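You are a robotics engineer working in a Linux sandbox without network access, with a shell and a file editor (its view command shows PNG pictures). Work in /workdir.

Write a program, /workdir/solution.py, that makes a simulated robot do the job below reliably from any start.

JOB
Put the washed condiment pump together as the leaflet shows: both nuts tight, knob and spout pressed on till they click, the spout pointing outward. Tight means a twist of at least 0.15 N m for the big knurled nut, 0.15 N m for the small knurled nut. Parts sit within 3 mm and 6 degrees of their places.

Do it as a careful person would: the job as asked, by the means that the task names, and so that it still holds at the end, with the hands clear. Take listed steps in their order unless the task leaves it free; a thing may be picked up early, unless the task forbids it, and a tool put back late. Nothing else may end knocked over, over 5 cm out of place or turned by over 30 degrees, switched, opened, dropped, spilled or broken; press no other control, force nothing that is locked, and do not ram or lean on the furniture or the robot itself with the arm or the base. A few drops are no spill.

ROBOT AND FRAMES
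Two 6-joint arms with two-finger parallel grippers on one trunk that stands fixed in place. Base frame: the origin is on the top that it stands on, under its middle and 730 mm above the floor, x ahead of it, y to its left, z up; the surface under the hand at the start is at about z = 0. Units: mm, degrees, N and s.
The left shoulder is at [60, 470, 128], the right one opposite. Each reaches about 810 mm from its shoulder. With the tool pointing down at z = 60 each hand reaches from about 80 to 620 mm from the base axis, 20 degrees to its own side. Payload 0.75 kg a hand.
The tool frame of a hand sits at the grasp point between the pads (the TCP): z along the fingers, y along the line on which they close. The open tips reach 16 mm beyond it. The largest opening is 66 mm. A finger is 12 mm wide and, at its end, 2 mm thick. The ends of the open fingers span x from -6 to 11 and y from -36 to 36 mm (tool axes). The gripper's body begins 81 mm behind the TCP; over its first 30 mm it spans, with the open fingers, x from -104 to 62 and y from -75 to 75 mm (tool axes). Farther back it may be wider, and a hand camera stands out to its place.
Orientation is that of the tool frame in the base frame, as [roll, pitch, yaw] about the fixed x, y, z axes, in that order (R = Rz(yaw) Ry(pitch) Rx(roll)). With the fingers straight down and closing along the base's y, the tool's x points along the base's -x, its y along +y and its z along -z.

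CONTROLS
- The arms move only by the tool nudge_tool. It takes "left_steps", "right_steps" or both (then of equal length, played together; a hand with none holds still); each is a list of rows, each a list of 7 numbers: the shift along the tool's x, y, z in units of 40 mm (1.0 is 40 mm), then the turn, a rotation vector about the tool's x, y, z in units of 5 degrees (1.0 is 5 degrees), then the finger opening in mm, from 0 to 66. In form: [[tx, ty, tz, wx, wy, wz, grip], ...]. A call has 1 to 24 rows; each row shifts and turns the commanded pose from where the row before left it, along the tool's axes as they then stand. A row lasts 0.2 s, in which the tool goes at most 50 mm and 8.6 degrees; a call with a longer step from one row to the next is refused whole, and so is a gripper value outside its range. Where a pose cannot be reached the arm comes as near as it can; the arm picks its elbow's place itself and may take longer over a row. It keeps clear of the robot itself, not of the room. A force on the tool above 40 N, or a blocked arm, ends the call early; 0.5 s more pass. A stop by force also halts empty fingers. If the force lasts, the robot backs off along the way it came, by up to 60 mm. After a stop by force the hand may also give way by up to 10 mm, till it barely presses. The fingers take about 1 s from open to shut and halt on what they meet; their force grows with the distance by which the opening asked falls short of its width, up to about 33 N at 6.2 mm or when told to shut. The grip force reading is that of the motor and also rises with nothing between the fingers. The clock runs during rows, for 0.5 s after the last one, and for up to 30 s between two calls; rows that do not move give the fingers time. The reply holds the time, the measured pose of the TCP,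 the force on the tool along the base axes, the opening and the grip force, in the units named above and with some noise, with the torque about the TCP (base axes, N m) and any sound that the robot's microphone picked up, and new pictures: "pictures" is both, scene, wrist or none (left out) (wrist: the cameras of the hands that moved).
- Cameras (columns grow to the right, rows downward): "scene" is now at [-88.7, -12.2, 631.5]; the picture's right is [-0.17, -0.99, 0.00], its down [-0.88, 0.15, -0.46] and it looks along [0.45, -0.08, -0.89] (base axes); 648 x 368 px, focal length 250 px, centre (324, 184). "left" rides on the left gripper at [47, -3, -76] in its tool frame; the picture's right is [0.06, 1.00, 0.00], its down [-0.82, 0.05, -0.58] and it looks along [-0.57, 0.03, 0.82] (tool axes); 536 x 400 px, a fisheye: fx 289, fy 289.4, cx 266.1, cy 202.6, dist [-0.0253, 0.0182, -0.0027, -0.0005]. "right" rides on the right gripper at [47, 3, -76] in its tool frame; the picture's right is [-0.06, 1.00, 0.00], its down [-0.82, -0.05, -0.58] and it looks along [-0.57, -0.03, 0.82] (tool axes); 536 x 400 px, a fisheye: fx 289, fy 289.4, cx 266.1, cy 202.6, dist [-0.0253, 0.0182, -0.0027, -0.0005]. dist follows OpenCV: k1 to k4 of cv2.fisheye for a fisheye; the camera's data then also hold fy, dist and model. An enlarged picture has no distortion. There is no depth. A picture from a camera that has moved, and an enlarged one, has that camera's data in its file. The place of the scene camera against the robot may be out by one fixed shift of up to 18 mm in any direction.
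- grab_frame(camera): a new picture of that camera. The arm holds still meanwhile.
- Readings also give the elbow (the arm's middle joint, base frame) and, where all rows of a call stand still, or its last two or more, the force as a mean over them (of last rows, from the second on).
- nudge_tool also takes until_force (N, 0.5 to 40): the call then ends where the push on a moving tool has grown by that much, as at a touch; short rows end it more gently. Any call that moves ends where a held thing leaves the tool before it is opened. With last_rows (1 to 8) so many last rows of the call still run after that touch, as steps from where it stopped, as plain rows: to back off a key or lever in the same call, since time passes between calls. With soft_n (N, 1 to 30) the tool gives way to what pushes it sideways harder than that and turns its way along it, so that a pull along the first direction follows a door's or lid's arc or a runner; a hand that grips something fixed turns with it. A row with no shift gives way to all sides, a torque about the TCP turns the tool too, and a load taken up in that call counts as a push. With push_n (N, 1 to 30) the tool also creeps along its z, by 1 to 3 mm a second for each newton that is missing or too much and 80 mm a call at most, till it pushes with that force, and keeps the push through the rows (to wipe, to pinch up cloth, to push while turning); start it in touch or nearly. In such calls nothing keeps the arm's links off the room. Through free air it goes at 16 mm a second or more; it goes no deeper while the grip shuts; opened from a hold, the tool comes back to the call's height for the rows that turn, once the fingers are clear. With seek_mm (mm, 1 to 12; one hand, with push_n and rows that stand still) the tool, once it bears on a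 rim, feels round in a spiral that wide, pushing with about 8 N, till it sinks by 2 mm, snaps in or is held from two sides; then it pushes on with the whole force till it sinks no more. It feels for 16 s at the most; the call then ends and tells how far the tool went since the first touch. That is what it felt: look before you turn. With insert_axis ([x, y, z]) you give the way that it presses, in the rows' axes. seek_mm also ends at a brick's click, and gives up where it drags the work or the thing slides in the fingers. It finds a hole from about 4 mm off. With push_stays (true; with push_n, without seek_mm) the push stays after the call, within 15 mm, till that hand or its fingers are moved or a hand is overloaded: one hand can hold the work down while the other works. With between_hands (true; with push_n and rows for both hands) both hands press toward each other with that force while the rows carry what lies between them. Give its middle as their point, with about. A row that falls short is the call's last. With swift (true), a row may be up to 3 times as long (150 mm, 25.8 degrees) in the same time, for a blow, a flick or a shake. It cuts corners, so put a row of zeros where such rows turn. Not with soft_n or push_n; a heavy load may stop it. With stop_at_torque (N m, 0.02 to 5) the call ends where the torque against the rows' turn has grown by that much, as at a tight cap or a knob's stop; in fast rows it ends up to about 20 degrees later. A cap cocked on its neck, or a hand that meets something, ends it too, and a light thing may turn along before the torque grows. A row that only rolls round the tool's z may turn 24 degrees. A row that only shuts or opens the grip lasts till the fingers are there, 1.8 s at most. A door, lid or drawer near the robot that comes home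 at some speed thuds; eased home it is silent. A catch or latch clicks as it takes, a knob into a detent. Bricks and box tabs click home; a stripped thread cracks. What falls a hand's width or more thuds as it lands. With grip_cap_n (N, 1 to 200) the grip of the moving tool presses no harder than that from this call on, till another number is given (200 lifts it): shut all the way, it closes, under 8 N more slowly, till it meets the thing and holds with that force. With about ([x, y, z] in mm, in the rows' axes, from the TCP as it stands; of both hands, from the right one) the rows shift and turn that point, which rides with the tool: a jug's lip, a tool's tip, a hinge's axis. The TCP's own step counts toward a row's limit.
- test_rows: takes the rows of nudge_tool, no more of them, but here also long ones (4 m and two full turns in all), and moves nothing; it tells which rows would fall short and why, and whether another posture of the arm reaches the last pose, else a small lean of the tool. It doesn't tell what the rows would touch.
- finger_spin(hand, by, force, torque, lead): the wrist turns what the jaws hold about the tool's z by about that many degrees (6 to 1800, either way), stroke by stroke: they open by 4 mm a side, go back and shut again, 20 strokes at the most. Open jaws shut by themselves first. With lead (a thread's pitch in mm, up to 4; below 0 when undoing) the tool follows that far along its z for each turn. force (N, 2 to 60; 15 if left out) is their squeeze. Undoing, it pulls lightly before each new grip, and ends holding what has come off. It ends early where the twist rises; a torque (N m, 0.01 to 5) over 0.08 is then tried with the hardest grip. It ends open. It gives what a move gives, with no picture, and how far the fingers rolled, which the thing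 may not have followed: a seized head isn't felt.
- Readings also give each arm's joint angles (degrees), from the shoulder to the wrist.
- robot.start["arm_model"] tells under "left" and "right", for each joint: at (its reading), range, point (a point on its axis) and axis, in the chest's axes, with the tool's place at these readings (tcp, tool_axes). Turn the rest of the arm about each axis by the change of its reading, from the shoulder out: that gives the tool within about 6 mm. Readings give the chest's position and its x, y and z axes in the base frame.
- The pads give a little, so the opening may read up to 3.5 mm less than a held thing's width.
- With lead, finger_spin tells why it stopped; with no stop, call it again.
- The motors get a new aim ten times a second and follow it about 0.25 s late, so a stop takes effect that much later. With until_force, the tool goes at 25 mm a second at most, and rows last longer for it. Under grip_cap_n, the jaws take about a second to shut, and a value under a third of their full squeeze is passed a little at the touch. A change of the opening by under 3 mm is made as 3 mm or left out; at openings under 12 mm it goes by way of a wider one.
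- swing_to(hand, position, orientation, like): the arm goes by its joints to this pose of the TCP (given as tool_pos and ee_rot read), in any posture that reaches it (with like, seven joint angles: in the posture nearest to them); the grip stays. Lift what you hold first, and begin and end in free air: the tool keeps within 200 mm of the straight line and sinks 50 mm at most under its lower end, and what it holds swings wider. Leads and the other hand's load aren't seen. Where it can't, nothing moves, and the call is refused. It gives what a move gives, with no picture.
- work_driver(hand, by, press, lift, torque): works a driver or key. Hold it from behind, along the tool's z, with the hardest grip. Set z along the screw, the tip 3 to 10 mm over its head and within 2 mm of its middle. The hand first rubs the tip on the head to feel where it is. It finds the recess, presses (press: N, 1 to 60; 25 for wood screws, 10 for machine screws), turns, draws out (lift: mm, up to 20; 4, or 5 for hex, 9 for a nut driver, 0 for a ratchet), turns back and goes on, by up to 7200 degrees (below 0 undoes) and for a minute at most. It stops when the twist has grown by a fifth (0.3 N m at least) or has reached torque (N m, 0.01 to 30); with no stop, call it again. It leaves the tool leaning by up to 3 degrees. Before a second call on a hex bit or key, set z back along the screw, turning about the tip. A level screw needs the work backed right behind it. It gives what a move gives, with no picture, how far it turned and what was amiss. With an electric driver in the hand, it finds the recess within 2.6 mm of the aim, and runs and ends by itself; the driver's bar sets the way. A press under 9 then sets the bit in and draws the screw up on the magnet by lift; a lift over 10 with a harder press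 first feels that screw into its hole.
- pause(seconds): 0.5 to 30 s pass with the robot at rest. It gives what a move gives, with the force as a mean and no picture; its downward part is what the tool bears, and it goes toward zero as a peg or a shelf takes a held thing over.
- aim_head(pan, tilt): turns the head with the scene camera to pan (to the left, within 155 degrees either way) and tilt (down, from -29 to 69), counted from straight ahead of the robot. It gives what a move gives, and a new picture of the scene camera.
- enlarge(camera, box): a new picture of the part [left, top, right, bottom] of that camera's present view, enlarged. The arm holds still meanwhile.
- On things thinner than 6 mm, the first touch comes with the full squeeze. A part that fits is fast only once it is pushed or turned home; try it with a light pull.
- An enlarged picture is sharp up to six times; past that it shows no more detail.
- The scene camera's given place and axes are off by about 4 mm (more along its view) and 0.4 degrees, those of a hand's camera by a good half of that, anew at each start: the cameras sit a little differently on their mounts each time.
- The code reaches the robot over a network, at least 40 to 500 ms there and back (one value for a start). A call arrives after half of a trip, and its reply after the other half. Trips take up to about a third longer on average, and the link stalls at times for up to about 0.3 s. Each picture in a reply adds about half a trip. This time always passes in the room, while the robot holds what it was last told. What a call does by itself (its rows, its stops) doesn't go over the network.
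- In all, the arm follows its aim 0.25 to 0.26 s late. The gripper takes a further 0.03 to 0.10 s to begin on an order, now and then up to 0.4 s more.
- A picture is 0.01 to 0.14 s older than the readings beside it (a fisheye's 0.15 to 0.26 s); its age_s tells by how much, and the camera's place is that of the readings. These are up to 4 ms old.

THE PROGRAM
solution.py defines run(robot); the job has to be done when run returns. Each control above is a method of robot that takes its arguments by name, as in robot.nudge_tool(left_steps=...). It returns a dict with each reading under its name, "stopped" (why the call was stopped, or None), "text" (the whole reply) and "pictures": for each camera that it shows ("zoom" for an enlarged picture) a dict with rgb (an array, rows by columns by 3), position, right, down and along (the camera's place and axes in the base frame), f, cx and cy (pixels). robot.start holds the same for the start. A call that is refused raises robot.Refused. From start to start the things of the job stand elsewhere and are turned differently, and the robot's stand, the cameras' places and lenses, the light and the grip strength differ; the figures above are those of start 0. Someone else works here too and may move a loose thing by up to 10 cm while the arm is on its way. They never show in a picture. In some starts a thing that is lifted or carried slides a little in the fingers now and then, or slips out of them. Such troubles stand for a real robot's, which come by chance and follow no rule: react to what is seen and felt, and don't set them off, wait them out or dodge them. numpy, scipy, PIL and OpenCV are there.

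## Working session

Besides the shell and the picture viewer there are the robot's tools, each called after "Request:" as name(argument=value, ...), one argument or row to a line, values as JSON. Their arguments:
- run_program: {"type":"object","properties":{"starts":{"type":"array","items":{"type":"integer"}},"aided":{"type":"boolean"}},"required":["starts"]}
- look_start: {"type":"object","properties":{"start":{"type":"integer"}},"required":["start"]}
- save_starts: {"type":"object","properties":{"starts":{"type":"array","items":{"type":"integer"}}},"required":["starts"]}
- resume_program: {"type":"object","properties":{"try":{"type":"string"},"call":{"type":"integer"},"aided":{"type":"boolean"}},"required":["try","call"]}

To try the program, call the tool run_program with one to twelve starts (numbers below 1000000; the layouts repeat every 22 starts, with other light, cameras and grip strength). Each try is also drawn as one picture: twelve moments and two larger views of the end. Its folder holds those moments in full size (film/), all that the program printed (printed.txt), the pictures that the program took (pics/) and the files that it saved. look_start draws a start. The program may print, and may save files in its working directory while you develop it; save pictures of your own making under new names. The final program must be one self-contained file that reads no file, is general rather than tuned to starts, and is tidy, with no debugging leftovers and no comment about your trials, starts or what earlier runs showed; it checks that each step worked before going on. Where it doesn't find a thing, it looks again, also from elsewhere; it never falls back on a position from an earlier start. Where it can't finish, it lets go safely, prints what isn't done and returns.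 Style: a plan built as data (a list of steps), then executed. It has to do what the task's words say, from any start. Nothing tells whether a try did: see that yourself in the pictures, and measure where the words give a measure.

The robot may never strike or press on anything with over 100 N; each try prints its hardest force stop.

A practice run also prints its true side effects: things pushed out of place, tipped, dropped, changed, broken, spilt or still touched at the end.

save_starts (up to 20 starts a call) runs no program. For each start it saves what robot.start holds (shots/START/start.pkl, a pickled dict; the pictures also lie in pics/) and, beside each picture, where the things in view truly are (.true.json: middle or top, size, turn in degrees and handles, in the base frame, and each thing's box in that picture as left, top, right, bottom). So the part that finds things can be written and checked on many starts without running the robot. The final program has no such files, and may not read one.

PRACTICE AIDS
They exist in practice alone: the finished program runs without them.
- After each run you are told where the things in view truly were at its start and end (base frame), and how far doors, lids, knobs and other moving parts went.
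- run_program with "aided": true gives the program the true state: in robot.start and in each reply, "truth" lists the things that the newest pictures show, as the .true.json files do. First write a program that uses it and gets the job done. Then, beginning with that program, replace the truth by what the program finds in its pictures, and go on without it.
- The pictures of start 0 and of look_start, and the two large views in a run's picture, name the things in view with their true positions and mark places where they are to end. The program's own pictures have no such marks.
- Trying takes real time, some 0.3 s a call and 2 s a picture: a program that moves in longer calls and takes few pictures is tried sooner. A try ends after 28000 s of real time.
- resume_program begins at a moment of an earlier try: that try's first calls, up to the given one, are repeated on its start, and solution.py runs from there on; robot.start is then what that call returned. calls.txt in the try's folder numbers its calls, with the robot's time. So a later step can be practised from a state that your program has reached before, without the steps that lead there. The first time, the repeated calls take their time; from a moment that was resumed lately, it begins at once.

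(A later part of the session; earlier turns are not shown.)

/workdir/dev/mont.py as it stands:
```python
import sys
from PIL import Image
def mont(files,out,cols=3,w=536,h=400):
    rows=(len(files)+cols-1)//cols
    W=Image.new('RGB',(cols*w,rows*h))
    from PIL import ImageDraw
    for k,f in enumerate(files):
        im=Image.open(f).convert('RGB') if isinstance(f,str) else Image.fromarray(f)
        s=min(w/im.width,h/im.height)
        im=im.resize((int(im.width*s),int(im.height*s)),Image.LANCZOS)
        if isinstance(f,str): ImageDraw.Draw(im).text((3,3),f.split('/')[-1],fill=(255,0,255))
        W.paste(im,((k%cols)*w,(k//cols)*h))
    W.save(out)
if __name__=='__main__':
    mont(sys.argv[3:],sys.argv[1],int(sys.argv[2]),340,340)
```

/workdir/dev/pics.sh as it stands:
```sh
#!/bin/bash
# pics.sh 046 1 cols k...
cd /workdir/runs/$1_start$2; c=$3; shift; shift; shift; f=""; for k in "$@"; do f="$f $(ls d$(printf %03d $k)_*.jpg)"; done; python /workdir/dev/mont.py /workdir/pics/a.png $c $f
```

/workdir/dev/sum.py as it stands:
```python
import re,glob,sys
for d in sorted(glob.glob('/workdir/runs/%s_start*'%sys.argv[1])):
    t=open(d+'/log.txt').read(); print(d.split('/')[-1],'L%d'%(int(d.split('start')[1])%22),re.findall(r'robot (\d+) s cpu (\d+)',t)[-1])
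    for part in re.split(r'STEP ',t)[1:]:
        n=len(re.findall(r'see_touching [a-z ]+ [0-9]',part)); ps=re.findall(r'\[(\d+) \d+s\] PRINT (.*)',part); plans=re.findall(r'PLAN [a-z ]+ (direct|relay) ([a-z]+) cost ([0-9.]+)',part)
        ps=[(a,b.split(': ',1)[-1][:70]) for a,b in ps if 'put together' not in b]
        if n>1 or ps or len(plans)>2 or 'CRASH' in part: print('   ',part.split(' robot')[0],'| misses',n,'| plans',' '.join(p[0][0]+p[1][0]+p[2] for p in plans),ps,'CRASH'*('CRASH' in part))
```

Request:
run_program(
  starts=[3300,3304,3305,3307,3308,3309,3311,3312,3315,3316],
)

```text
start 3300: the program ran to its end; ended at 964 s after 501 calls; force stops 0; side effects: none; picture: runs/079_start3300/film.png
truly, at the start (base frame, mm): pump body middle [364.0, -208.0, 64.0], turned -5.0 degrees; inlet ball middle [406.0, -9.0, 18.0], turned 36.0 degrees; outlet ball middle [464.0, -43.0, 7.0], turned -135.0 degrees; spring middle [428.0, 75.0, 37.0], turned -17.0 degrees; plunger middle [116.0, 1.0, 49.0], turned -24.0 degrees; cover plate middle [451.0, -407.0, 24.0], turned -91.0 degrees; portion collar middle [267.0, -455.0, 16.0], turned 30.0 degrees; portion collar middle [467.0, -265.0, 8.0], turned 19.0 degrees; big knurled nut middle [231.0, -126.0, 11.0], turned -151.0 degrees; small knurled nut middle [331.0, -313.0, 15.0], turned -177.0 degrees; plunger knob middle [213.0, -224.0, 13.0], turned 66.0 degrees; pump spout middle [511.0, 121.0, 17.0], turned 95.0 degrees; divider middle [334.0, 380.0, 36.0], turned -90.0 degrees; dispenser lid middle [439.0, 540.0, 18.0], turned -90.0 degrees; divider middle [334.0, 347.0, 36.0], turned -90.0 degrees; label dispenser middle [304.0, 540.0, 35.0], turned -90.0 degrees
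truly, at the end (base frame, mm): pump body middle [363.0, -209.0, 64.0], turned -5.0 degrees; plunger middle [330.0, -206.0, 125.0], turned 90.0 degrees; cover plate middle [362.0, -209.0, 89.0], turned -4.0 degrees; portion collar middle [330.0, -206.0, 121.0], turned 115.0 degrees; portion collar middle [330.0, -207.0, 136.0], turned -31.0 degrees; big knurled nut middle [330.0, -206.0, 103.0], turned -94.0 degrees; small knurled nut middle [400.0, -212.0, 100.0], turned -177.0 degrees; plunger knob middle [330.0, -206.0, 177.0], turned 152.0 degrees; pump spout middle [426.0, -214.0, 135.0], turned -4.0 degrees; divider middle [334.0, 380.0, 36.0], turned -90.0 degrees; label dispenser middle [304.0, 540.0, 35.0], turned -90.0 degrees; divider middle [334.0, 347.0, 36.0], turned -90.0 degrees; drying board middle [377.0, -406.0, 10.0], turned -91.0 degrees; dispenser lid middle [439.0, 540.0, 18.0], turned -90.0 degrees; divider middle [334.0, 314.0, 36.0], turned -90.0 degrees; divider middle [334.0, 281.0, 36.0], turned -90.0 degrees
The pump is put together.

start 3304: the program ran to its end; ended at 1141 s after 592 calls; force stops 0; side effects: none; picture: runs/079_start3304/film.png
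truly, at the start (base frame, mm): pump body middle [175.0, -127.0, 64.0], turned 92.0 degrees; outlet ball middle [430.0, -122.0, 7.0], turned 79.0 degrees; spring middle [345.0, -98.0, 29.0], turned 129.0 degrees; plunger middle [420.0, 201.0, 49.0], turned 132.0 degrees; cover plate middle [373.0, -399.0, 24.0], turned -88.0 degrees; portion collar middle [396.0, -165.0, 8.0], turned -86.0 degrees; portion collar middle [313.0, -296.0, 12.0], turned -165.0 degrees; big knurled nut middle [235.0, -250.0, 11.0], turned -33.0 degrees; small knurled nut middle [341.0, -168.0, 7.0], turned -162.0 degrees; plunger knob middle [545.0, -449.0, 13.0], turned 64.0 degrees; pump spout middle [401.0, 33.0, 19.0], turned 87.0 degrees; divider middle [334.0, 379.0, 36.0], turned -90.0 degrees; dispenser lid middle [439.0, 540.0, 18.0], turned -90.0 degrees; divider middle [334.0, 346.0, 36.0], turned -90.0 degrees; label dispenser middle [304.0, 540.0, 35.0], turned -90.0 degrees; divider middle [334.0, 313.0, 36.0], turned -90.0 degrees
truly, at the end (base frame, mm): pump body middle [174.0, -131.0, 64.0], turned 89.0 degrees; outlet ball middle [175.0, -95.0, 124.0], turned -42.0 degrees; plunger middle [173.0, -164.0, 125.0], turned 145.0 degrees; cover plate middle [173.0, -131.0, 89.0], turned 89.0 degrees; portion collar middle [173.0, -164.0, 121.0], turned 169.0 degrees; portion collar middle [173.0, -164.0, 136.0], turned 135.0 degrees; big knurled nut middle [173.0, -164.0, 103.0], turned -92.0 degrees; small knurled nut middle [175.0, -94.0, 100.0], turned -14.0 degrees; plunger knob middle [173.0, -164.0, 177.0], turned 16.0 degrees; pump spout middle [176.0, -67.0, 135.0], turned 88.0 degrees; divider middle [334.0, 379.0, 36.0], turned -90.0 degrees; label dispenser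 middle [304.0, 540.0, 35.0], turned -90.0 degrees; divider middle [334.0, 346.0, 36.0], turned -90.0 degrees; drying board middle [299.0, -401.0, 10.0], turned -88.0 degrees; dispenser lid middle [439.0, 540.0, 18.0], turned -90.0 degrees; divider middle [334.0, 313.0, 36.0], turned -90.0 degrees
put the big nut on the barrel: the right arm was stopped in row 6 (right hand): the held thing left the tool; the commanded pose is now the measured one
The pump is put together.

start 3305: the program ran to its end; ended at 836 s after 494 calls; force stops 0; side effects: none; picture: runs/079_start3305/film.png
truly, at the start (base frame, mm): pump body middle [360.0, -182.0, 64.0], turned 160.0 degrees; inlet ball middle [291.0, 115.0, 18.0], turned -104.0 degrees; outlet ball middle [161.0, 51.0, 7.0], turned 84.0 degrees; spring middle [307.0, -82.0, 29.0], turned -144.0 degrees; plunger middle [170.0, -130.0, 49.0], turned 74.0 degrees; cover plate middle [417.0, -376.0, 24.0], turned -88.0 degrees; portion collar middle [175.0, -343.0, 8.0], turned 110.0 degrees; portion collar middle [190.0, -394.0, 8.0], turned -81.0 degrees; big knurled nut middle [211.0, -457.0, 15.0], turned -48.0 degrees; small knurled nut middle [183.0, -195.0, 7.0], turned -49.0 degrees; plunger knob middle [347.0, -499.0, 13.0], turned -154.0 degrees; pump spout middle [288.0, -1.0, 19.0], turned -116.0 degrees; divider middle [334.0, 379.0, 36.0], turned -90.0 degrees; dispenser lid middle [439.0, 540.0, 18.0], turned -90.0 degrees; divider middle [334.0, 346.0, 36.0], turned -90.0 degrees; label dispenser middle [304.0, 540.0, 35.0], turned -90.0 degrees
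truly, at the end (base frame, mm): pump body middle [359.0, -183.0, 64.0], turned 160.0 degrees; inlet ball middle [388.0, -193.0, 28.0], turned -169.0 degrees; plunger middle [391.0, -194.0, 125.0], turned 39.0 degrees; cover plate middle [359.0, -182.0, 89.0], turned 160.0 degrees; portion collar middle [390.0, -194.0, 121.0], turned 163.0 degrees; portion collar middle [390.0, -194.0, 136.0], turned 77.0 degrees; big knurled nut middle [390.0, -194.0, 103.0], turned 115.0 degrees; small knurled nut middle [324.0, -170.0, 100.0], turned 54.0 degrees; plunger knob middle [391.0, -194.0, 177.0], turned -9.0 degrees; pump spout middle [299.0, -161.0, 135.0], turned 161.0 degrees; divider middle [334.0, 379.0, 36.0], turned -90.0 degrees; label dispenser middle [304.0, 540.0, 35.0], turned -90.0 degrees; divider middle [334.0, 346.0, 36.0], turned -90.0 degrees; divider middle [334.0, 313.0, 36.0], turned -90.0 degrees; dispenser lid middle [439.0, 540.0, 18.0], turned -90.0 degrees; drying board middle [343.0, -378.0, 10.0], turned -88.0 degrees
put the second collar on the rod: the hand would come too near the robot's body
The pump is put together.

start 3307: the program ran to its end; ended at 1100 s after 568 calls; force stops 0; side effects: none; picture: runs/079_start3307/film.png
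truly, at the start (base frame, mm): pump body middle [333.0, -219.0, 64.0], turned 178.0 degrees; inlet ball middle [436.0, -75.0, 10.0], turned 132.0 degrees; outlet ball middle [161.0, -260.0, 7.0], turned -14.0 degrees; spring middle [464.0, -144.0, 29.0], turned -113.0 degrees; plunger middle [485.0, 117.0, 49.0], turned 140.0 degrees; cover plate middle [418.0, -385.0, 24.0], turned -90.0 degrees; portion collar middle [220.0, -221.0, 8.0], turned 57.0 degrees; portion collar middle [327.0, -512.0, 8.0], turned -164.0 degrees; big knurled nut middle [260.0, -106.0, 11.0], turned -136.0 degrees; small knurled nut middle [144.0, -320.0, 7.0], turned 157.0 degrees; plunger knob middle [93.0, -248.0, 13.0], turned 7.0 degrees; pump spout middle [296.0, 134.0, 19.0], turned -139.0 degrees; divider middle [334.0, 379.0, 36.0], turned -90.0 degrees; dispenser lid middle [439.0, 540.0, 18.0], turned -90.0 degrees; divider middle [334.0, 346.0, 36.0], turned -90.0 degrees; drying board middle [344.0, -385.0, 10.0], turned -90.0 degrees
truly, at the end (base frame, mm): pump body middle [332.0, -222.0, 64.0], turned 177.0 degrees; plunger middle [365.0, -223.0, 125.0], turned -135.0 degrees; cover plate middle [332.0, -221.0, 89.0], turned 177.0 degrees; portion collar middle [365.0, -223.0, 121.0], turned -127.0 degrees; portion collar middle [365.0, -223.0, 136.0], turned -122.0 degrees; big knurled nut middle [365.0, -223.0, 103.0], turned -48.0 degrees; small knurled nut middle [295.0, -220.0, 100.0], turned -7.0 degrees; plunger knob middle [365.0, -223.0, 177.0], turned -130.0 degrees; pump spout middle [268.0, -217.0, 135.0], turned 175.0 degrees; divider middle [334.0, 379.0, 36.0], turned -90.0 degrees; label dispenser middle [304.0, 540.0, 35.0], turned -90.0 degrees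; divider middle [334.0, 346.0, 36.0], turned -90.0 degrees; drying board middle [344.0, -385.0, 10.0], turned -90.0 degrees; dispenser lid middle [439.0, 540.0, 18.0], turned -90.0 degrees; divider middle [334.0, 313.0, 36.0], turned -90.0 degrees; divider middle [334.0, 280.0, 36.0], turned -90.0 degrees
put the second collar on the rod: the second collar does not go in
The pump is put together.

start 3308: the program ran to its end; ended at 1075 s after 487 calls; force stops 0; side effects: none; picture: runs/079_start3308/film.png
truly, at the start (base frame, mm): pump body middle [431.0, -140.0, 64.0], turned -96.0 degrees; inlet ball middle [314.0, 163.0, 10.0], turned 21.0 degrees; outlet ball middle [170.0, -34.0, 7.0], turned 37.0 degrees; spring middle [199.0, 100.0, 29.0], turned 68.0 degrees; plunger middle [391.0, 147.0, 49.0], turned 82.0 degrees; cover plate middle [418.0, -362.0, 24.0], turned -86.0 degrees; portion collar middle [277.0, -162.0, 8.0], turned 16.0 degrees; portion collar middle [270.0, -297.0, 16.0], turned -13.0 degrees; big knurled nut middle [171.0, -361.0, 11.0], turned 150.0 degrees; small knurled nut middle [331.0, -171.0, 7.0], turned -34.0 degrees; plunger knob middle [203.0, -158.0, 13.0], turned 127.0 degrees; pump spout middle [298.0, -94.0, 11.0], turned 55.0 degrees; peg board middle [344.0, 35.0, 16.0], turned -90.0 degrees; drying board middle [345.0, -368.0, 10.0], turned -86.0 degrees; divider middle [334.0, 214.0, 36.0], turned -90.0 degrees; divider middle [334.0, 247.0, 36.0], turned -90.0 degrees
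truly, at the end (base frame, mm): pump body middle [429.0, -142.0, 64.0], turned -98.0 degrees; inlet ball middle [434.0, -108.0, 28.0], turned 43.0 degrees; outlet ball middle [423.0, -179.0, 124.0], turned -102.0 degrees; spring middle [432.0, -109.0, 47.0], turned 33.0 degrees; plunger middle [434.0, -109.0, 125.0], turned 147.0 degrees; cover plate middle [430.0, -141.0, 89.0], turned -99.0 degrees; portion collar middle [434.0, -109.0, 136.0], turned -98.0 degrees; portion collar middle [434.0, -109.0, 121.0], turned -113.0 degrees; big knurled nut middle [434.0, -109.0, 103.0], turned -7.0 degrees; small knurled nut middle [423.0, -179.0, 100.0], turned -35.0 degrees; plunger knob middle [434.0, -109.0, 177.0], turned -2.0 degrees; pump spout middle [419.0, -205.0, 135.0], turned -99.0 degrees; divider middle [334.0, 379.0, 36.0], turned -90.0 degrees; label dispenser middle [304.0, 540.0, 35.0], turned -90.0 degrees; divider middle [334.0, 346.0, 36.0], turned -90.0 degrees; dispenser lid middle [439.0, 540.0, 18.0], turned -90.0 degrees
The pump is put together.

start 3309: the program ran to its end; ended at 1011 s after 533 calls; force stops 0; side effects: none; picture: runs/079_start3309/film.png
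truly, at the start (base frame, mm): pump body middle [408.0, -107.0, 64.0], turned 176.0 degrees; inlet ball middle [292.0, -211.0, 10.0], turned 158.0 degrees; outlet ball middle [125.0, -13.0, 7.0], turned 82.0 degrees; spring middle [169.0, 21.0, 29.0], turned 173.0 degrees; plunger middle [474.0, 202.0, 11.0], turned -10.0 degrees; cover plate middle [436.0, -371.0, 24.0], turned -84.0 degrees; portion collar middle [442.0, -475.0, 12.0], turned 56.0 degrees; portion collar middle [346.0, -276.0, 12.0], turned 120.0 degrees; big knurled nut middle [219.0, -162.0, 11.0], turned -56.0 degrees; small knurled nut middle [264.0, -350.0, 15.0], turned 101.0 degrees; plunger knob middle [183.0, -316.0, 13.0], turned -152.0 degrees; pump spout middle [439.0, 5.0, 18.0], turned 157.0 degrees; divider middle [334.0, 380.0, 36.0], turned -90.0 degrees; dispenser lid middle [439.0, 540.0, 18.0], turned -90.0 degrees; divider middle [334.0, 347.0, 36.0], turned -90.0 degrees; label dispenser middle [304.0, 540.0, 35.0], turned -90.0 degrees
truly, at the end (base frame, mm): pump body middle [407.0, -107.0, 64.0], turned 176.0 degrees; plunger middle [440.0, -110.0, 125.0], turned -15.0 degrees; cover plate middle [407.0, -107.0, 89.0], turned 176.0 degrees; portion collar middle [440.0, -110.0, 136.0], turned 177.0 degrees; portion collar middle [440.0, -110.0, 121.0], turned 38.0 degrees; big knurled nut middle [440.0, -110.0, 103.0], turned 166.0 degrees; small knurled nut middle [370.0, -105.0, 100.0], turned 159.0 degrees; plunger knob middle [440.0, -110.0, 177.0], turned -51.0 degrees; pump spout middle [343.0, -103.0, 135.0], turned 175.0 degrees; divider middle [334.0, 380.0, 36.0], turned -90.0 degrees; label dispenser middle [304.0, 540.0, 35.0], turned -90.0 degrees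; divider middle [334.0, 347.0, 36.0], turned -90.0 degrees; divider middle [334.0, 314.0, 36.0], turned -90.0 degrees; dispenser lid middle [439.0, 540.0, 18.0], turned -90.0 degrees; drying board middle [363.0, -378.0, 10.0], turned -84.0 degrees; divider middle [334.0, 281.0, 36.0], turned -90.0 degrees
The pump is put together.

start 3311: the program ran to its end; ended at 1034 s after 508 calls; force stops 0; side effects: none; picture: runs/079_start3311/film.png
truly, at the start (base frame, mm): pump body middle [342.0, -180.0, 64.0], turned -90.0 degrees; inlet ball middle [195.0, 153.0, 10.0], turned 111.0 degrees; outlet ball middle [192.0, -150.0, 7.0], turned 159.0 degrees; spring middle [73.0, 82.0, 29.0], turned -140.0 degrees; plunger middle [165.0, -11.0, 49.0], turned 91.0 degrees; cover plate middle [418.0, -385.0, 24.0], turned -90.0 degrees; portion collar middle [437.0, -115.0, 8.0], turned -61.0 degrees; portion collar middle [477.0, -179.0, 8.0], turned 47.0 degrees; big knurled nut middle [281.0, -311.0, 19.0], turned 63.0 degrees; small knurled nut middle [185.0, -205.0, 7.0], turned 44.0 degrees; plunger knob middle [418.0, -503.0, 13.0], turned -142.0 degrees; pump spout middle [239.0, -158.0, 17.0], turned -81.0 degrees; peg board middle [344.0, 35.0, 16.0], turned -90.0 degrees; divider middle [334.0, 215.0, 36.0], turned -90.0 degrees; divider middle [334.0, 248.0, 36.0], turned -90.0 degrees; drying board middle [344.0, -385.0, 10.0], turned -90.0 degrees
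truly, at the end (base frame, mm): pump body middle [340.0, -181.0, 64.0], turned -91.0 degrees; inlet ball middle [342.0, -150.0, 28.0], turned 80.0 degrees; outlet ball middle [339.0, -218.0, 124.0], turned 111.0 degrees; spring middle [341.0, -149.0, 47.0], turned 140.0 degrees; plunger middle [341.0, -148.0, 125.0], turned 74.0 degrees; cover plate middle [340.0, -181.0, 89.0], turned -91.0 degrees; portion collar middle [341.0, -148.0, 121.0], turned 147.0 degrees; portion collar middle [341.0, -148.0, 136.0], turned -74.0 degrees; big knurled nut middle [341.0, -148.0, 103.0], turned -59.0 degrees; small knurled nut middle [340.0, -218.0, 100.0], turned 47.0 degrees; plunger knob middle [341.0, -148.0, 177.0], turned 157.0 degrees; pump spout middle [339.0, -245.0, 135.0], turned -92.0 degrees; divider middle [334.0, 380.0, 36.0], turned -90.0 degrees; label dispenser middle [304.0, 540.0, 35.0], turned -90.0 degrees; divider middle [334.0, 347.0, 36.0], turned -90.0 degrees; divider middle [334.0, 314.0, 36.0], turned -90.0 degrees
The pump is put together.

start 3312: the program ran to its end; ended at 1026 s after 554 calls; force stops 0; side effects: none; picture: runs/079_start3312/film.png
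truly, at the start (base frame, mm): pump body middle [399.0, -200.0, 64.0], turned 36.0 degrees; inlet ball middle [450.0, 142.0, 10.0], turned -51.0 degrees; outlet ball middle [405.0, 203.0, 7.0], turned 14.0 degrees; spring middle [211.0, -110.0, 14.0], turned 177.0 degrees; plunger middle [215.0, 145.0, 49.0], turned 3.0 degrees; cover plate middle [418.0, -385.0, 24.0], turned -90.0 degrees; portion collar middle [265.0, -245.0, 8.0], turned 146.0 degrees; portion collar middle [268.0, -295.0, 16.0], turned -107.0 degrees; big knurled nut middle [189.0, -167.0, 11.0], turned -161.0 degrees; small knurled nut middle [133.0, -343.0, 7.0], turned 151.0 degrees; plunger knob middle [566.0, -432.0, 13.0], turned 137.0 degrees; pump spout middle [274.0, 59.0, 19.0], turned 10.0 degrees; divider middle [334.0, 379.0, 36.0], turned -90.0 degrees; dispenser lid middle [439.0, 540.0, 18.0], turned -90.0 degrees; divider middle [334.0, 346.0, 36.0], turned -90.0 degrees; label dispenser middle [304.0, 540.0, 35.0], turned -90.0 degrees
truly, at the end (base frame, mm): pump body middle [398.0, -201.0, 64.0], turned 36.0 degrees; outlet ball middle [428.0, -179.0, 124.0], turned -9.0 degrees; plunger middle [372.0, -220.0, 125.0], turned -39.0 degrees; cover plate middle [399.0, -200.0, 89.0], turned 36.0 degrees; portion collar middle [372.0, -220.0, 121.0], turned 122.0 degrees; portion collar middle [373.0, -220.0, 136.0], turned -10.0 degrees; big knurled nut middle [372.0, -220.0, 103.0], turned 116.0 degrees; small knurled nut middle [428.0, -179.0, 100.0], turned -35.0 degrees; plunger knob middle [372.0, -220.0, 177.0], turned 67.0 degrees; pump spout middle [450.0, -163.0, 135.0], turned 37.0 degrees; divider middle [334.0, 379.0, 36.0], turned -90.0 degrees; label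 dispenser middle [304.0, 540.0, 35.0], turned -90.0 degrees; divider middle [334.0, 346.0, 36.0], turned -90.0 degrees; drying board middle [344.0, -385.0, 10.0], turned -90.0 degrees; dispenser lid middle [439.0, 540.0, 18.0], turned -90.0 degrees; divider middle [334.0, 313.0, 36.0], turned -90.0 degrees
put the second collar on the rod: the second collar does not go in
The pump is put together.

start 3315: the program ran to its end; ended at 914 s after 456 calls; force stops 0; side effects: none; picture: runs/079_start3315/film.png
truly, at the start (base frame, mm): pump body middle [277.0, -132.0, 64.0], turned 168.0 degrees; inlet ball middle [142.0, -170.0, 10.0], turned 83.0 degrees; outlet ball middle [311.0, 153.0, 7.0], turned -145.0 degrees; spring middle [451.0, -148.0, 29.0], turned 171.0 degrees; plunger middle [444.0, -237.0, 49.0], turned -130.0 degrees; cover plate middle [428.0, -395.0, 24.0], turned -88.0 degrees; portion collar middle [389.0, -114.0, 8.0], turned 68.0 degrees; portion collar middle [306.0, -345.0, 16.0], turned 67.0 degrees; big knurled nut middle [166.0, -275.0, 11.0], turned 145.0 degrees; small knurled nut middle [321.0, -224.0, 7.0], turned 105.0 degrees; plunger knob middle [246.0, -237.0, 13.0], turned -93.0 degrees; pump spout middle [373.0, 45.0, 19.0], turned 122.0 degrees; divider middle [334.0, 380.0, 36.0], turned -90.0 degrees; dispenser lid middle [439.0, 540.0, 18.0], turned -90.0 degrees; divider middle [334.0, 347.0, 36.0], turned -90.0 degrees; drying board middle [355.0, -398.0, 10.0], turned -88.0 degrees
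truly, at the end (base frame, mm): pump body middle [276.0, -135.0, 64.0], turned 167.0 degrees; outlet ball middle [241.0, -126.0, 124.0], turned -141.0 degrees; spring middle [309.0, -143.0, 47.0], turned -179.0 degrees; plunger middle [309.0, -143.0, 125.0], turned -40.0 degrees; cover plate middle [277.0, -135.0, 89.0], turned 167.0 degrees; portion collar middle [309.0, -143.0, 121.0], turned -35.0 degrees; portion collar middle [309.0, -143.0, 136.0], turned 50.0 degrees; big knurled nut middle [309.0, -142.0, 103.0], turned -149.0 degrees; small knurled nut middle [240.0, -126.0, 100.0], turned 82.0 degrees; plunger knob middle [309.0, -143.0, 177.0], turned -61.0 degrees; pump spout middle [214.0, -120.0, 135.0], turned 166.0 degrees; divider middle [334.0, 380.0, 36.0], turned -90.0 degrees; label dispenser middle [304.0, 540.0, 35.0], turned -90.0 degrees; divider middle [334.0, 347.0, 36.0], turned -90.0 degrees; divider middle [334.0, 314.0, 36.0], turned -90.0 degrees; drying board middle [355.0, -398.0, 10.0], turned -88.0 degrees
The pump is put together.

start 3316: the program ran to its end; ended at 1155 s after 548 calls; force stops 0; side effects: none; picture: runs/079_start3316/film.png
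truly, at the start (base frame, mm): pump body middle [420.0, -140.0, 64.0], turned -8.0 degrees; inlet ball middle [385.0, 43.0, 18.0], turned -37.0 degrees; outlet ball middle [243.0, 58.0, 15.0], turned -72.0 degrees; spring middle [555.0, 90.0, 29.0], turned -23.0 degrees; plunger middle [495.0, 172.0, 49.0], turned -10.0 degrees; cover plate middle [442.0, -368.0, 24.0], turned -88.0 degrees; portion collar middle [312.0, -87.0, 8.0], turned 56.0 degrees; portion collar middle [264.0, -394.0, 16.0], turned 46.0 degrees; big knurled nut middle [307.0, -477.0, 16.0], turned 104.0 degrees; small knurled nut middle [150.0, -293.0, 7.0], turned -130.0 degrees; plunger knob middle [367.0, -391.0, 21.0], turned 88.0 degrees; pump spout middle [263.0, -92.0, 17.0], turned 67.0 degrees; peg board middle [344.0, 35.0, 16.0], turned -90.0 degrees; divider middle [334.0, 214.0, 36.0], turned -90.0 degrees; divider middle [334.0, 247.0, 36.0], turned -90.0 degrees; divider middle [334.0, 280.0, 36.0], turned -90.0 degrees
truly, at the end (base frame, mm): pump body middle [418.0, -142.0, 64.0], turned -9.0 degrees; outlet ball middle [454.0, -148.0, 124.0], turned 159.0 degrees; plunger middle [385.0, -137.0, 125.0], turned -95.0 degrees; cover plate middle [417.0, -142.0, 89.0], turned -9.0 degrees; portion collar middle [385.0, -136.0, 121.0], turned -176.0 degrees; portion collar middle [385.0, -137.0, 136.0], turned -68.0 degrees; big knurled nut middle [385.0, -137.0, 103.0], turned -128.0 degrees; small knurled nut middle [454.0, -148.0, 100.0], turned 163.0 degrees; plunger knob middle [385.0, -137.0, 177.0], turned 124.0 degrees; pump spout middle [481.0, -152.0, 135.0], turned -10.0 degrees; divider middle [334.0, 379.0, 36.0], turned -90.0 degrees; label dispenser middle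 [304.0, 540.0, 35.0], turned -90.0 degrees; divider middle [334.0, 346.0, 36.0], turned -90.0 degrees; divider middle [334.0, 313.0, 36.0], turned -90.0 degrees; dispenser lid middle [439.0, 540.0, 18.0], turned -90.0 degrees; drying board middle [368.0, -371.0, 10.0], turned -88.0 degrees
The pump is put together.
```

```bash
cd /workdir; python dev/sum.py 079 | cut -c1-260; awk '/STEP 14 /,/STEP 15 /' runs/079_start3307/log.txt | grep -v -E "TEXT|glide miss|inch miss" | cut -c1-170 | head -70
```

```text
079_start3300 L0 ('958', '247')
079_start3304 L4 ('1136', '301')
    7 put the big nut on the barrel | misses 1 | plans dr1.7 dr1.8 [('313', 'the right arm was stopped in row 6 (right hand): the held thing left t')] 
079_start3305 L5 ('832', '244')
    14 put the second collar on the rod | misses 0 | plans dr4.1 dr4.2 [('414', "the hand would come too near the robot's body")] 
079_start3307 L7 ('1096', '273')
    14 put the second collar on the rod | misses 9 | plans dr2.3 [('509', 'the second collar does not go in')] 
079_start3308 L8 ('1068', '172')
079_start3309 L9 ('1006', '252')
079_start3311 L11 ('1029', '273')
079_start3312 L12 ('1022', '266')
    14 put the second collar on the rod | misses 9 | plans dr2.2 [('492', 'the second collar does not go in')] 
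079_start3315 L15 ('909', '264')
079_start3316 L16 ('1149', '291')
[445 1528s] STEP 14 put the second collar on the rod robot 876 s cpu 242 MB 348
[445 1534s] PLAN second collar direct right cost 2.3 open 40 tilt -0.0 [ -7.   0. 134.  -4.  47.   9.] [40.  9. 94. -4. 79. 89.] [ 326. -511.    8.] [ 363. -222.  131.]
[447 1542s] go right [ -7.  -8. 130.  -4.  59.   9.] miss [-0.38  0.32  2.09 -0.13 -0.53  0.13] lag [-0.   -0.65 -0.41  0.2   0.02  0.05]
[448 1544s]   cal 0.82 136 [ 0.12  0.13 -0.31  0.06  0.05 -0.01] 
[449 1545s]   close_look second collar 0.85 [ 0.07 -0.    0.18  0.02 -0.19  0.  ] [ 326. -511.    8.] d154_close_look_second_collar.jpg
[451 1549s]   cal 0.88 136 [-0.01  0.01 -0.14  0.17  0.11 -0.27] 
[452 1551s]   close_look second collar 0.80 [0.14 0.09 0.19 0.06 0.03 0.01] [ 326. -511.    8.] d155_close_look_second_collar.jpg
[455 1555s]     grip 0 22.6 30.5
[457 1557s]   see_load second collar 0.66 [ 0.04  0.44  0.32 -0.09  0.13  0.  ]  d156_see_load_second_collar.jpg
[458 1568s] go right [37.  8. 83. -3. 90. 86.] miss [-0.39  1.34 -0.7  -0.11  0.15 -0.2 ] lag [ 0.   -0.66 -0.31 -0.01 -0.11 -0.01]
[459 1570s]   cal 0.74 555 [-0.61 -0.12  0.52  0.14 -0.24 -0.04] 
[460 1571s]   pump 0.68  443 [ 0.3  -0.18 -0.19 -0.42 -0.15  0.18] d157_pump.jpg
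[460 1571s]   see_fitted plunger 0.80 True [ 0.04  0.06 -0.    0.18 -0.04 -0.  ] d158_fitted_plunger.jpg
[460 1572s]   see_load second collar 0.83 [ 0.18  0.18 -0.1   0.5  -0.59  0.  ]  d159_see_load_second_collar.jpg
[460 1572s] OFFSET [ 10.81 -11.25  19.4 ] lean 0.7
[462 1575s]   pump 0.75  526 [ 0.63 -0.07 -0.04  0.17  0.11 -0.05] d160_pump.jpg
[462 1575s]   see_fitted plunger 0.84 True [-0.18  0.09 -0.   -1.03 -1.16  0.  ] d161_fitted_plunger.jpg
[462 1575s]   see_load second collar 0.79 [ 0.04 -0.06 -0.03 -0.24 -0.12 -0.  ]  d162_see_load_second_collar.jpg
[462 1575s] OFFSET [ 1.75 -1.99  7.12] lean 0.5
[467 1586s]   pump 0.78  526 [-0.41 -0.21  0.08 -0.11  0.02  0.1 ] d163_pump.jpg
[467 1586s]   see_fitted plunger 0.00 False [0. 0. 0. 0. 0. 0.] d164_fitted_plunger.jpg
[467 1586s]   see_load second collar 0.82 [-0.    0.   -0.04  0.06  0.08 -0.  ]  d165_see_load_second_collar.jpg
[467 1586s] OFFSET [1.94 0.83 0.55] lean 0.9
[467 1586s]   see_touching second collar 0.81 [-0.   -0.02  0.    0.03  0.    0.  ]  d166_see_touching_second_collar.jpg
[469 1590s]   pump 0.80  531 [ 0.14  0.03 -0.05 -0.03 -0.04  0.01] d167_pump.jpg
[469 1590s]   see_fitted plunger 0.00 False [0. 0. 0. 0. 0. 0.] d168_fitted_plunger.jpg
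[469 1590s]   see_load second collar 0.78 [-0.04  0.03  0.09 -0.09 -0.03  0.01]  d169_see_load_second_collar.jpg
[469 1590s] OFFSET [-0.75  0.14  7.79] lean 0.4
[472 1598s]   pump 0.81  527 [ 0.03 -0.08  0.12 -0.01  0.02  0.04] d170_pump.jpg
[472 1598s]   see_fitted plunger 0.00 False [0. 0. 0. 0. 0. 0.] d171_fitted_plunger.jpg
[472 1598s]   see_load second collar 0.79 [-0.03  0.02  0.13  0.01  0.06  0.  ]  d172_see_load_second_collar.jpg
[472 1598s] OFFSET [-0.56 -0.85  0.24] lean 0.7
[472 1598s]   see_touching second collar 0.79 [ 0.01 -0.02  0.   -0.04 -0.02 -0.  ]  d173_see_touching_second_collar.jpg
[474 1603s]   pump 0.73  556 [ 0.3   0.07 -0.23 -0.08 -0.04  0.09] d174_pump.jpg
[474 1603s]   see_fitted plunger 0.81 True [ 0.01 -0.01  0.   -0.    0.22 -0.  ] d175_fitted_plunger.jpg
[474 1603s]   see_load second collar 0.72 [ 0.    0.06  0.04  0.19 -0.21  0.04]  d176_see_load_second_collar.jpg
[474 1603s] OFFSET [-1.72  1.86  8.89] lean 8.1
[477 1613s]   pump 0.76  529 [-0.03 -0.07  0.19  0.07  0.05 -0.08] d177_pump.jpg
[477 1613s]   see_fitted plunger 0.00 False [0. 0. 0. 0. 0. 0.] d178_fitted_plunger.jpg
[477 1613s]   see_load second collar 0.80 [-0.01  0.05  0.11 -0.04  0.05  0.01]  d179_see_load_second_collar.jpg
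[477 1613s] OFFSET [-0.16  1.35  0.01] lean 0.6
[477 1613s]   see_touching second collar 0.80 [-0.    0.    0.    0.    0.01  0.  ]  d180_see_touching_second_collar.jpg
[479 1617s]   pump 0.83  532 [ 0.11  0.48 -0.12  0.03 -0.1  -0.04] d181_pump.jpg
[479 1618s]   see_fitted plunger 0.67 True [-0.11  0.08 -0.01 -1.1  -0.62  0.  ] d182_fitted_plunger.jpg
[479 1618s]   see_load second collar 0.79 [-0.05 -0.04  0.04 -0.33  0.12  0.  ]  d183_see_load_second_collar.jpg
[479 1618s] OFFSET [ 0.09 -3.25  9.15] lean 0.6
[482 1625s]   pump 0.81  526 [ 0.03 -0.45  0.12 -0.05 -0.01  0.03] d184_pump.jpg
[482 1625s]   see_fitted plunger 0.00 False [0. 0. 0. 0. 0. 0.] d185_fitted_plunger.jpg
[482 1625s]   see_load second collar 0.81 [-0.03  0.04  0.14  0.12  0.02  0.  ]  d186_see_load_second_collar.jpg
[482 1625s] OFFSET [1.3  0.68 0.31] lean 1.1
[482 1625s]   see_touching second collar 0.79 [ 0.02 -0.    0.01  0.   -0.02 -0.  ]  d187_see_touching_second_collar.jpg
[484 1628s]   pump 0.84  530 [-0.06  0.2  -0.06 -0.03 -0.03  0.02] d188_pump.jpg
[484 1629s]   see_fitted plunger 0.00 False [0. 0. 0. 0. 0. 0.] d189_fitted_plunger.jpg
[484 1629s]   see_load second collar 0.77 [ 0.01  0.04  0.06 -0.08 -0.14  0.01]  d190_see_load_second_collar.jpg
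[484 1629s] OFFSET [-0.12 -0.14  9.24] lean 0.5
[488 1637s]   pump 0.81  531 [ 0.12 -0.14  0.04  0.08 -0.01 -0.02] d191_pump.jpg
[488 1637s]   see_fitted plunger 0.00 False [0. 0. 0. 0. 0. 0.] d192_fitted_plunger.jpg
[488 1637s]   see_load second collar 0.80 [-0.03  0.05  0.12  0.13 -0.02  0.01]  d193_see_load_second_collar.jpg
[488 1637s] OFFSET [ 0.2  -0.19  0.2 ] lean 0.8
[488 1638s]   see_touching second collar 0.80 [-0.   -0.01  0.   -0.01 -0.   -0.  ]  d194_see_touching_second_collar.jpg
[490 1642s]   pump 0.71  557 [-0.24 -0.09 -0.12 -0.08  0.02  0.06] d195_pump.jpg
[490 1642s]   see_fitted plunger 0.71 True [-0.   -0.    0.    0.09 -0.07  0.  ] d196_fitted_plunger.jpg
[490 1642s]   see_load second collar 0.70 [-0.02  0.02  0.1   0.09 -0.17  0.03]  d197_see_load_second_collar.jpg
[490 1642s] OFFSET [-3.3   2.18  8.78] lean 8.1
[493 1652s]   pump 0.83  530 [ 0.34  0.18  0.1   0.05 -0.04 -0.02] d198_pump.jpg
[493 1652s]   see_fitted plunger 0.00 False [0. 0. 0. 0. 0. 0.] d199_fitted_plunger.jpg
[493 1652s]   see_load second collar 0.81 [-0.04  0.06  0.04 -0.08  0.16  0.01]  d200_see_load_second_collar.jpg
[493 1652s] OFFSET [0.95 0.02 0.1 ] lean 0.7
[493 1652s]   see_touching second collar 0.80 [ 0.   -0.01  0.   -0.01 -0.   -0.  ]  d201_see_touching_second_collar.jpg
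[495 1656s]   pump 0.81  529 [-0.2   0.1  -0.07 -0.05  0.02  0.01] d202_pump.jpg
```

```bash
cd /workdir; for s in 3307 3312; do awk '/STEP 14 /,/STEP 15 /' runs/079_start$s/log.txt | grep -E "OFFSET|fitted plunger|PRINT|PLAN|go right" | cut -c1-120 | sed -e 's/see_fitted plunger//' -e 's/_fitted_plunger.jpg//' | grep -v "0.00 False" | cut -d']' -f2- | paste -s | cut -c1-3000; echo; done; dev/pics.sh 079 3307 3 158 161 165 175 182 190
```

```text
 PLAN second collar direct right cost 2.3 open 40 tilt -0.0 [ -7.   0. 134.  -4.  47.   9.] [40.  9. 94. -4. 	 go right [ -7.  -8. 130.  -4.  59.   9.] miss [-0.38  0.32  2.09 -0.13 -0.53  0.13] lag [-0.   -0.65 -0.41  	 go right [37.  8. 83. -3. 90. 86.] miss [-0.39  1.34 -0.7  -0.11  0.15 -0.2 ] lag [ 0.   -0.66 -0.31 -0.01 -	    0.80 True [ 0.04  0.06 -0.    0.18 -0.04 -0.  ] d158	 OFFSET [ 10.81 -11.25  19.4 ] lean 0.7	    0.84 True [-0.18  0.09 -0.   -1.03 -1.16  0.  ] d161	 OFFSET [ 1.75 -1.99  7.12] lean 0.5	 OFFSET [1.94 0.83 0.55] lean 0.9	 OFFSET [-0.75  0.14  7.79] lean 0.4	 OFFSET [-0.56 -0.85  0.24] lean 0.7	    0.81 True [ 0.01 -0.01  0.   -0.    0.22 -0.  ] d175	 OFFSET [-1.72  1.86  8.89] lean 8.1	 OFFSET [-0.16  1.35  0.01] lean 0.6	    0.67 True [-0.11  0.08 -0.01 -1.1  -0.62  0.  ] d182	 OFFSET [ 0.09 -3.25  9.15] lean 0.6	 OFFSET [1.3  0.68 0.31] lean 1.1	 OFFSET [-0.12 -0.14  9.24] lean 0.5	 OFFSET [ 0.2  -0.19  0.2 ] lean 0.8	    0.71 True [-0.   -0.    0.    0.09 -0.07  0.  ] d196	 OFFSET [-3.3   2.18  8.78] lean 8.1	 OFFSET [0.95 0.02 0.1 ] lean 0.7	    0.66 True [ 0.    0.06 -0.   -0.57 -0.23  0.  ] d203	 OFFSET [ 0.82 -1.42  8.31] lean 0.6	 OFFSET [0.01 0.45 0.26] lean 0.8	 OFFSET [-1.39 -0.8   8.56] lean 0.4	 OFFSET [1.26 0.04 0.23] lean 0.8	    0.65 True [-0.    0.   -0.   -0.01  0.   -0.  ] d217	 OFFSET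 [-2.02  3.16  8.74] lean 7.9	 OFFSET [ 1.04 -0.39  0.02] lean 1.1	 PRINT put the second collar on the rod: the second collar does not go in	 go right [40. 12. 77. -5. 93. 13.] miss [ 0.78 -1.   -0.85 -0.1   0.11 -0.09] lag [-0.01 -0.91 -0.56 -0.02 -	    0.81 True [-0.03  0.03 -0.    2.5   2.02 -0.  ] d224	 OFFSET [16.48  6.17 18.96] lean 1.3	    0.87 True [-0.01  0.02  0.   -0.    0.02 -0.  ] d227	 OFFSET [ 0.3   0.83 10.23] lean 0.6	 OFFSET [ 0.09  0.23 -5.47] lean 0.2

 PLAN second collar direct right cost 2.2 open 40 tilt -0.0 [ 41.  -2. 134.  -3.  47.  41.] [  39.    9.   93	 go right [ 41. -10. 129.  -3.  59.  41.] miss [ 1.71  0.18  2.62  0.23 -0.26 -0.07] lag [ 0.06 -0.72 -0.39 -	 go right [  42.    7.   84.   -1.   89. -101.] miss [ 0.34 -0.61 -3.77 -0.48  0.27 -0.14] lag [ 0.02 -0.77 -	    0.65 True [ 0.05  0.03  0.    0.32  0.04 -0.  ] d154	 OFFSET [-13.79   9.75  15.47] lean 1.4	    0.79 True [ 0.17 -0.14 -0.01  1.72  1.15 -0.  ] d157	 OFFSET [-2.48  2.15  7.84] lean 0.7	 OFFSET [0.48 0.88 0.35] lean 0.2	    0.68 True [ 0.06 -0.08 -0.01  0.62  0.78  0.  ] d164	 OFFSET [-0.96  1.96 10.84] lean 0.4	 OFFSET [ 0.86 -0.24  0.09] lean 0.4	    0.75 True [ 0.01 -0.   -0.   -0.01  0.04 -0.  ] d171	 OFFSET [ 1.94 -2.98 10.38] lean 8.3	 OFFSET [ 1.54 -0.93  0.13] lean 0.9	 OFFSET [0.88 0.09 8.23] lean 0.0	 OFFSET [-0.3   0.84  0.08] lean 0.5	 OFFSET [-0.   -0.08  8.67] lean 0.4	 OFFSET [ 0.02  0.51 -0.58] lean 0.5	    0.66 True [ 0.03 -0.03 -0.    0.21  0.28  0.  ] d192	 OFFSET [ 3.21 -2.06  9.59] lean 8.2	 OFFSET [ 0.91 -1.18  0.57] lean 0.9	 OFFSET [-0.9   0.13  9.69] lean 0.5	 OFFSET [0.24 0.7  0.08] lean 0.3	 OFFSET [-0.25  0.28  9.07] lean 0.2	 OFFSET [-0.28  0.4  -0.01] lean 0.7	    0.67 True [ 0.   -0.01 -0.    0.04  0.04  0.  ] d213	 OFFSET [ 3.62 -2.33  9.3 ] lean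 7.9	 OFFSET [ 2.09 -1.53  0.07] lean 1.0	 PRINT put the second collar on the rod: the second collar does not go in	 go right [ 42.  10.  80.  -2.  90. -55.] miss [-0.41 -0.71 -0.86 -0.12  0.25 -0.09] lag [-0.01 -0.88 -0.53  	    0.72 True [-0.01 -0.01  0.01 -2.93 -2.5   0.  ] d220	 OFFSET [-2.87 15.76 18.27] lean 0.8	    0.88 True [-0.01 -0.    0.    0.05 -0.07 -0.  ] d223	 OFFSET [-0.31 -0.14  9.41] lean 0.4	 OFFSET [ 0.13 -0.26 -3.33] lean 0.4
```

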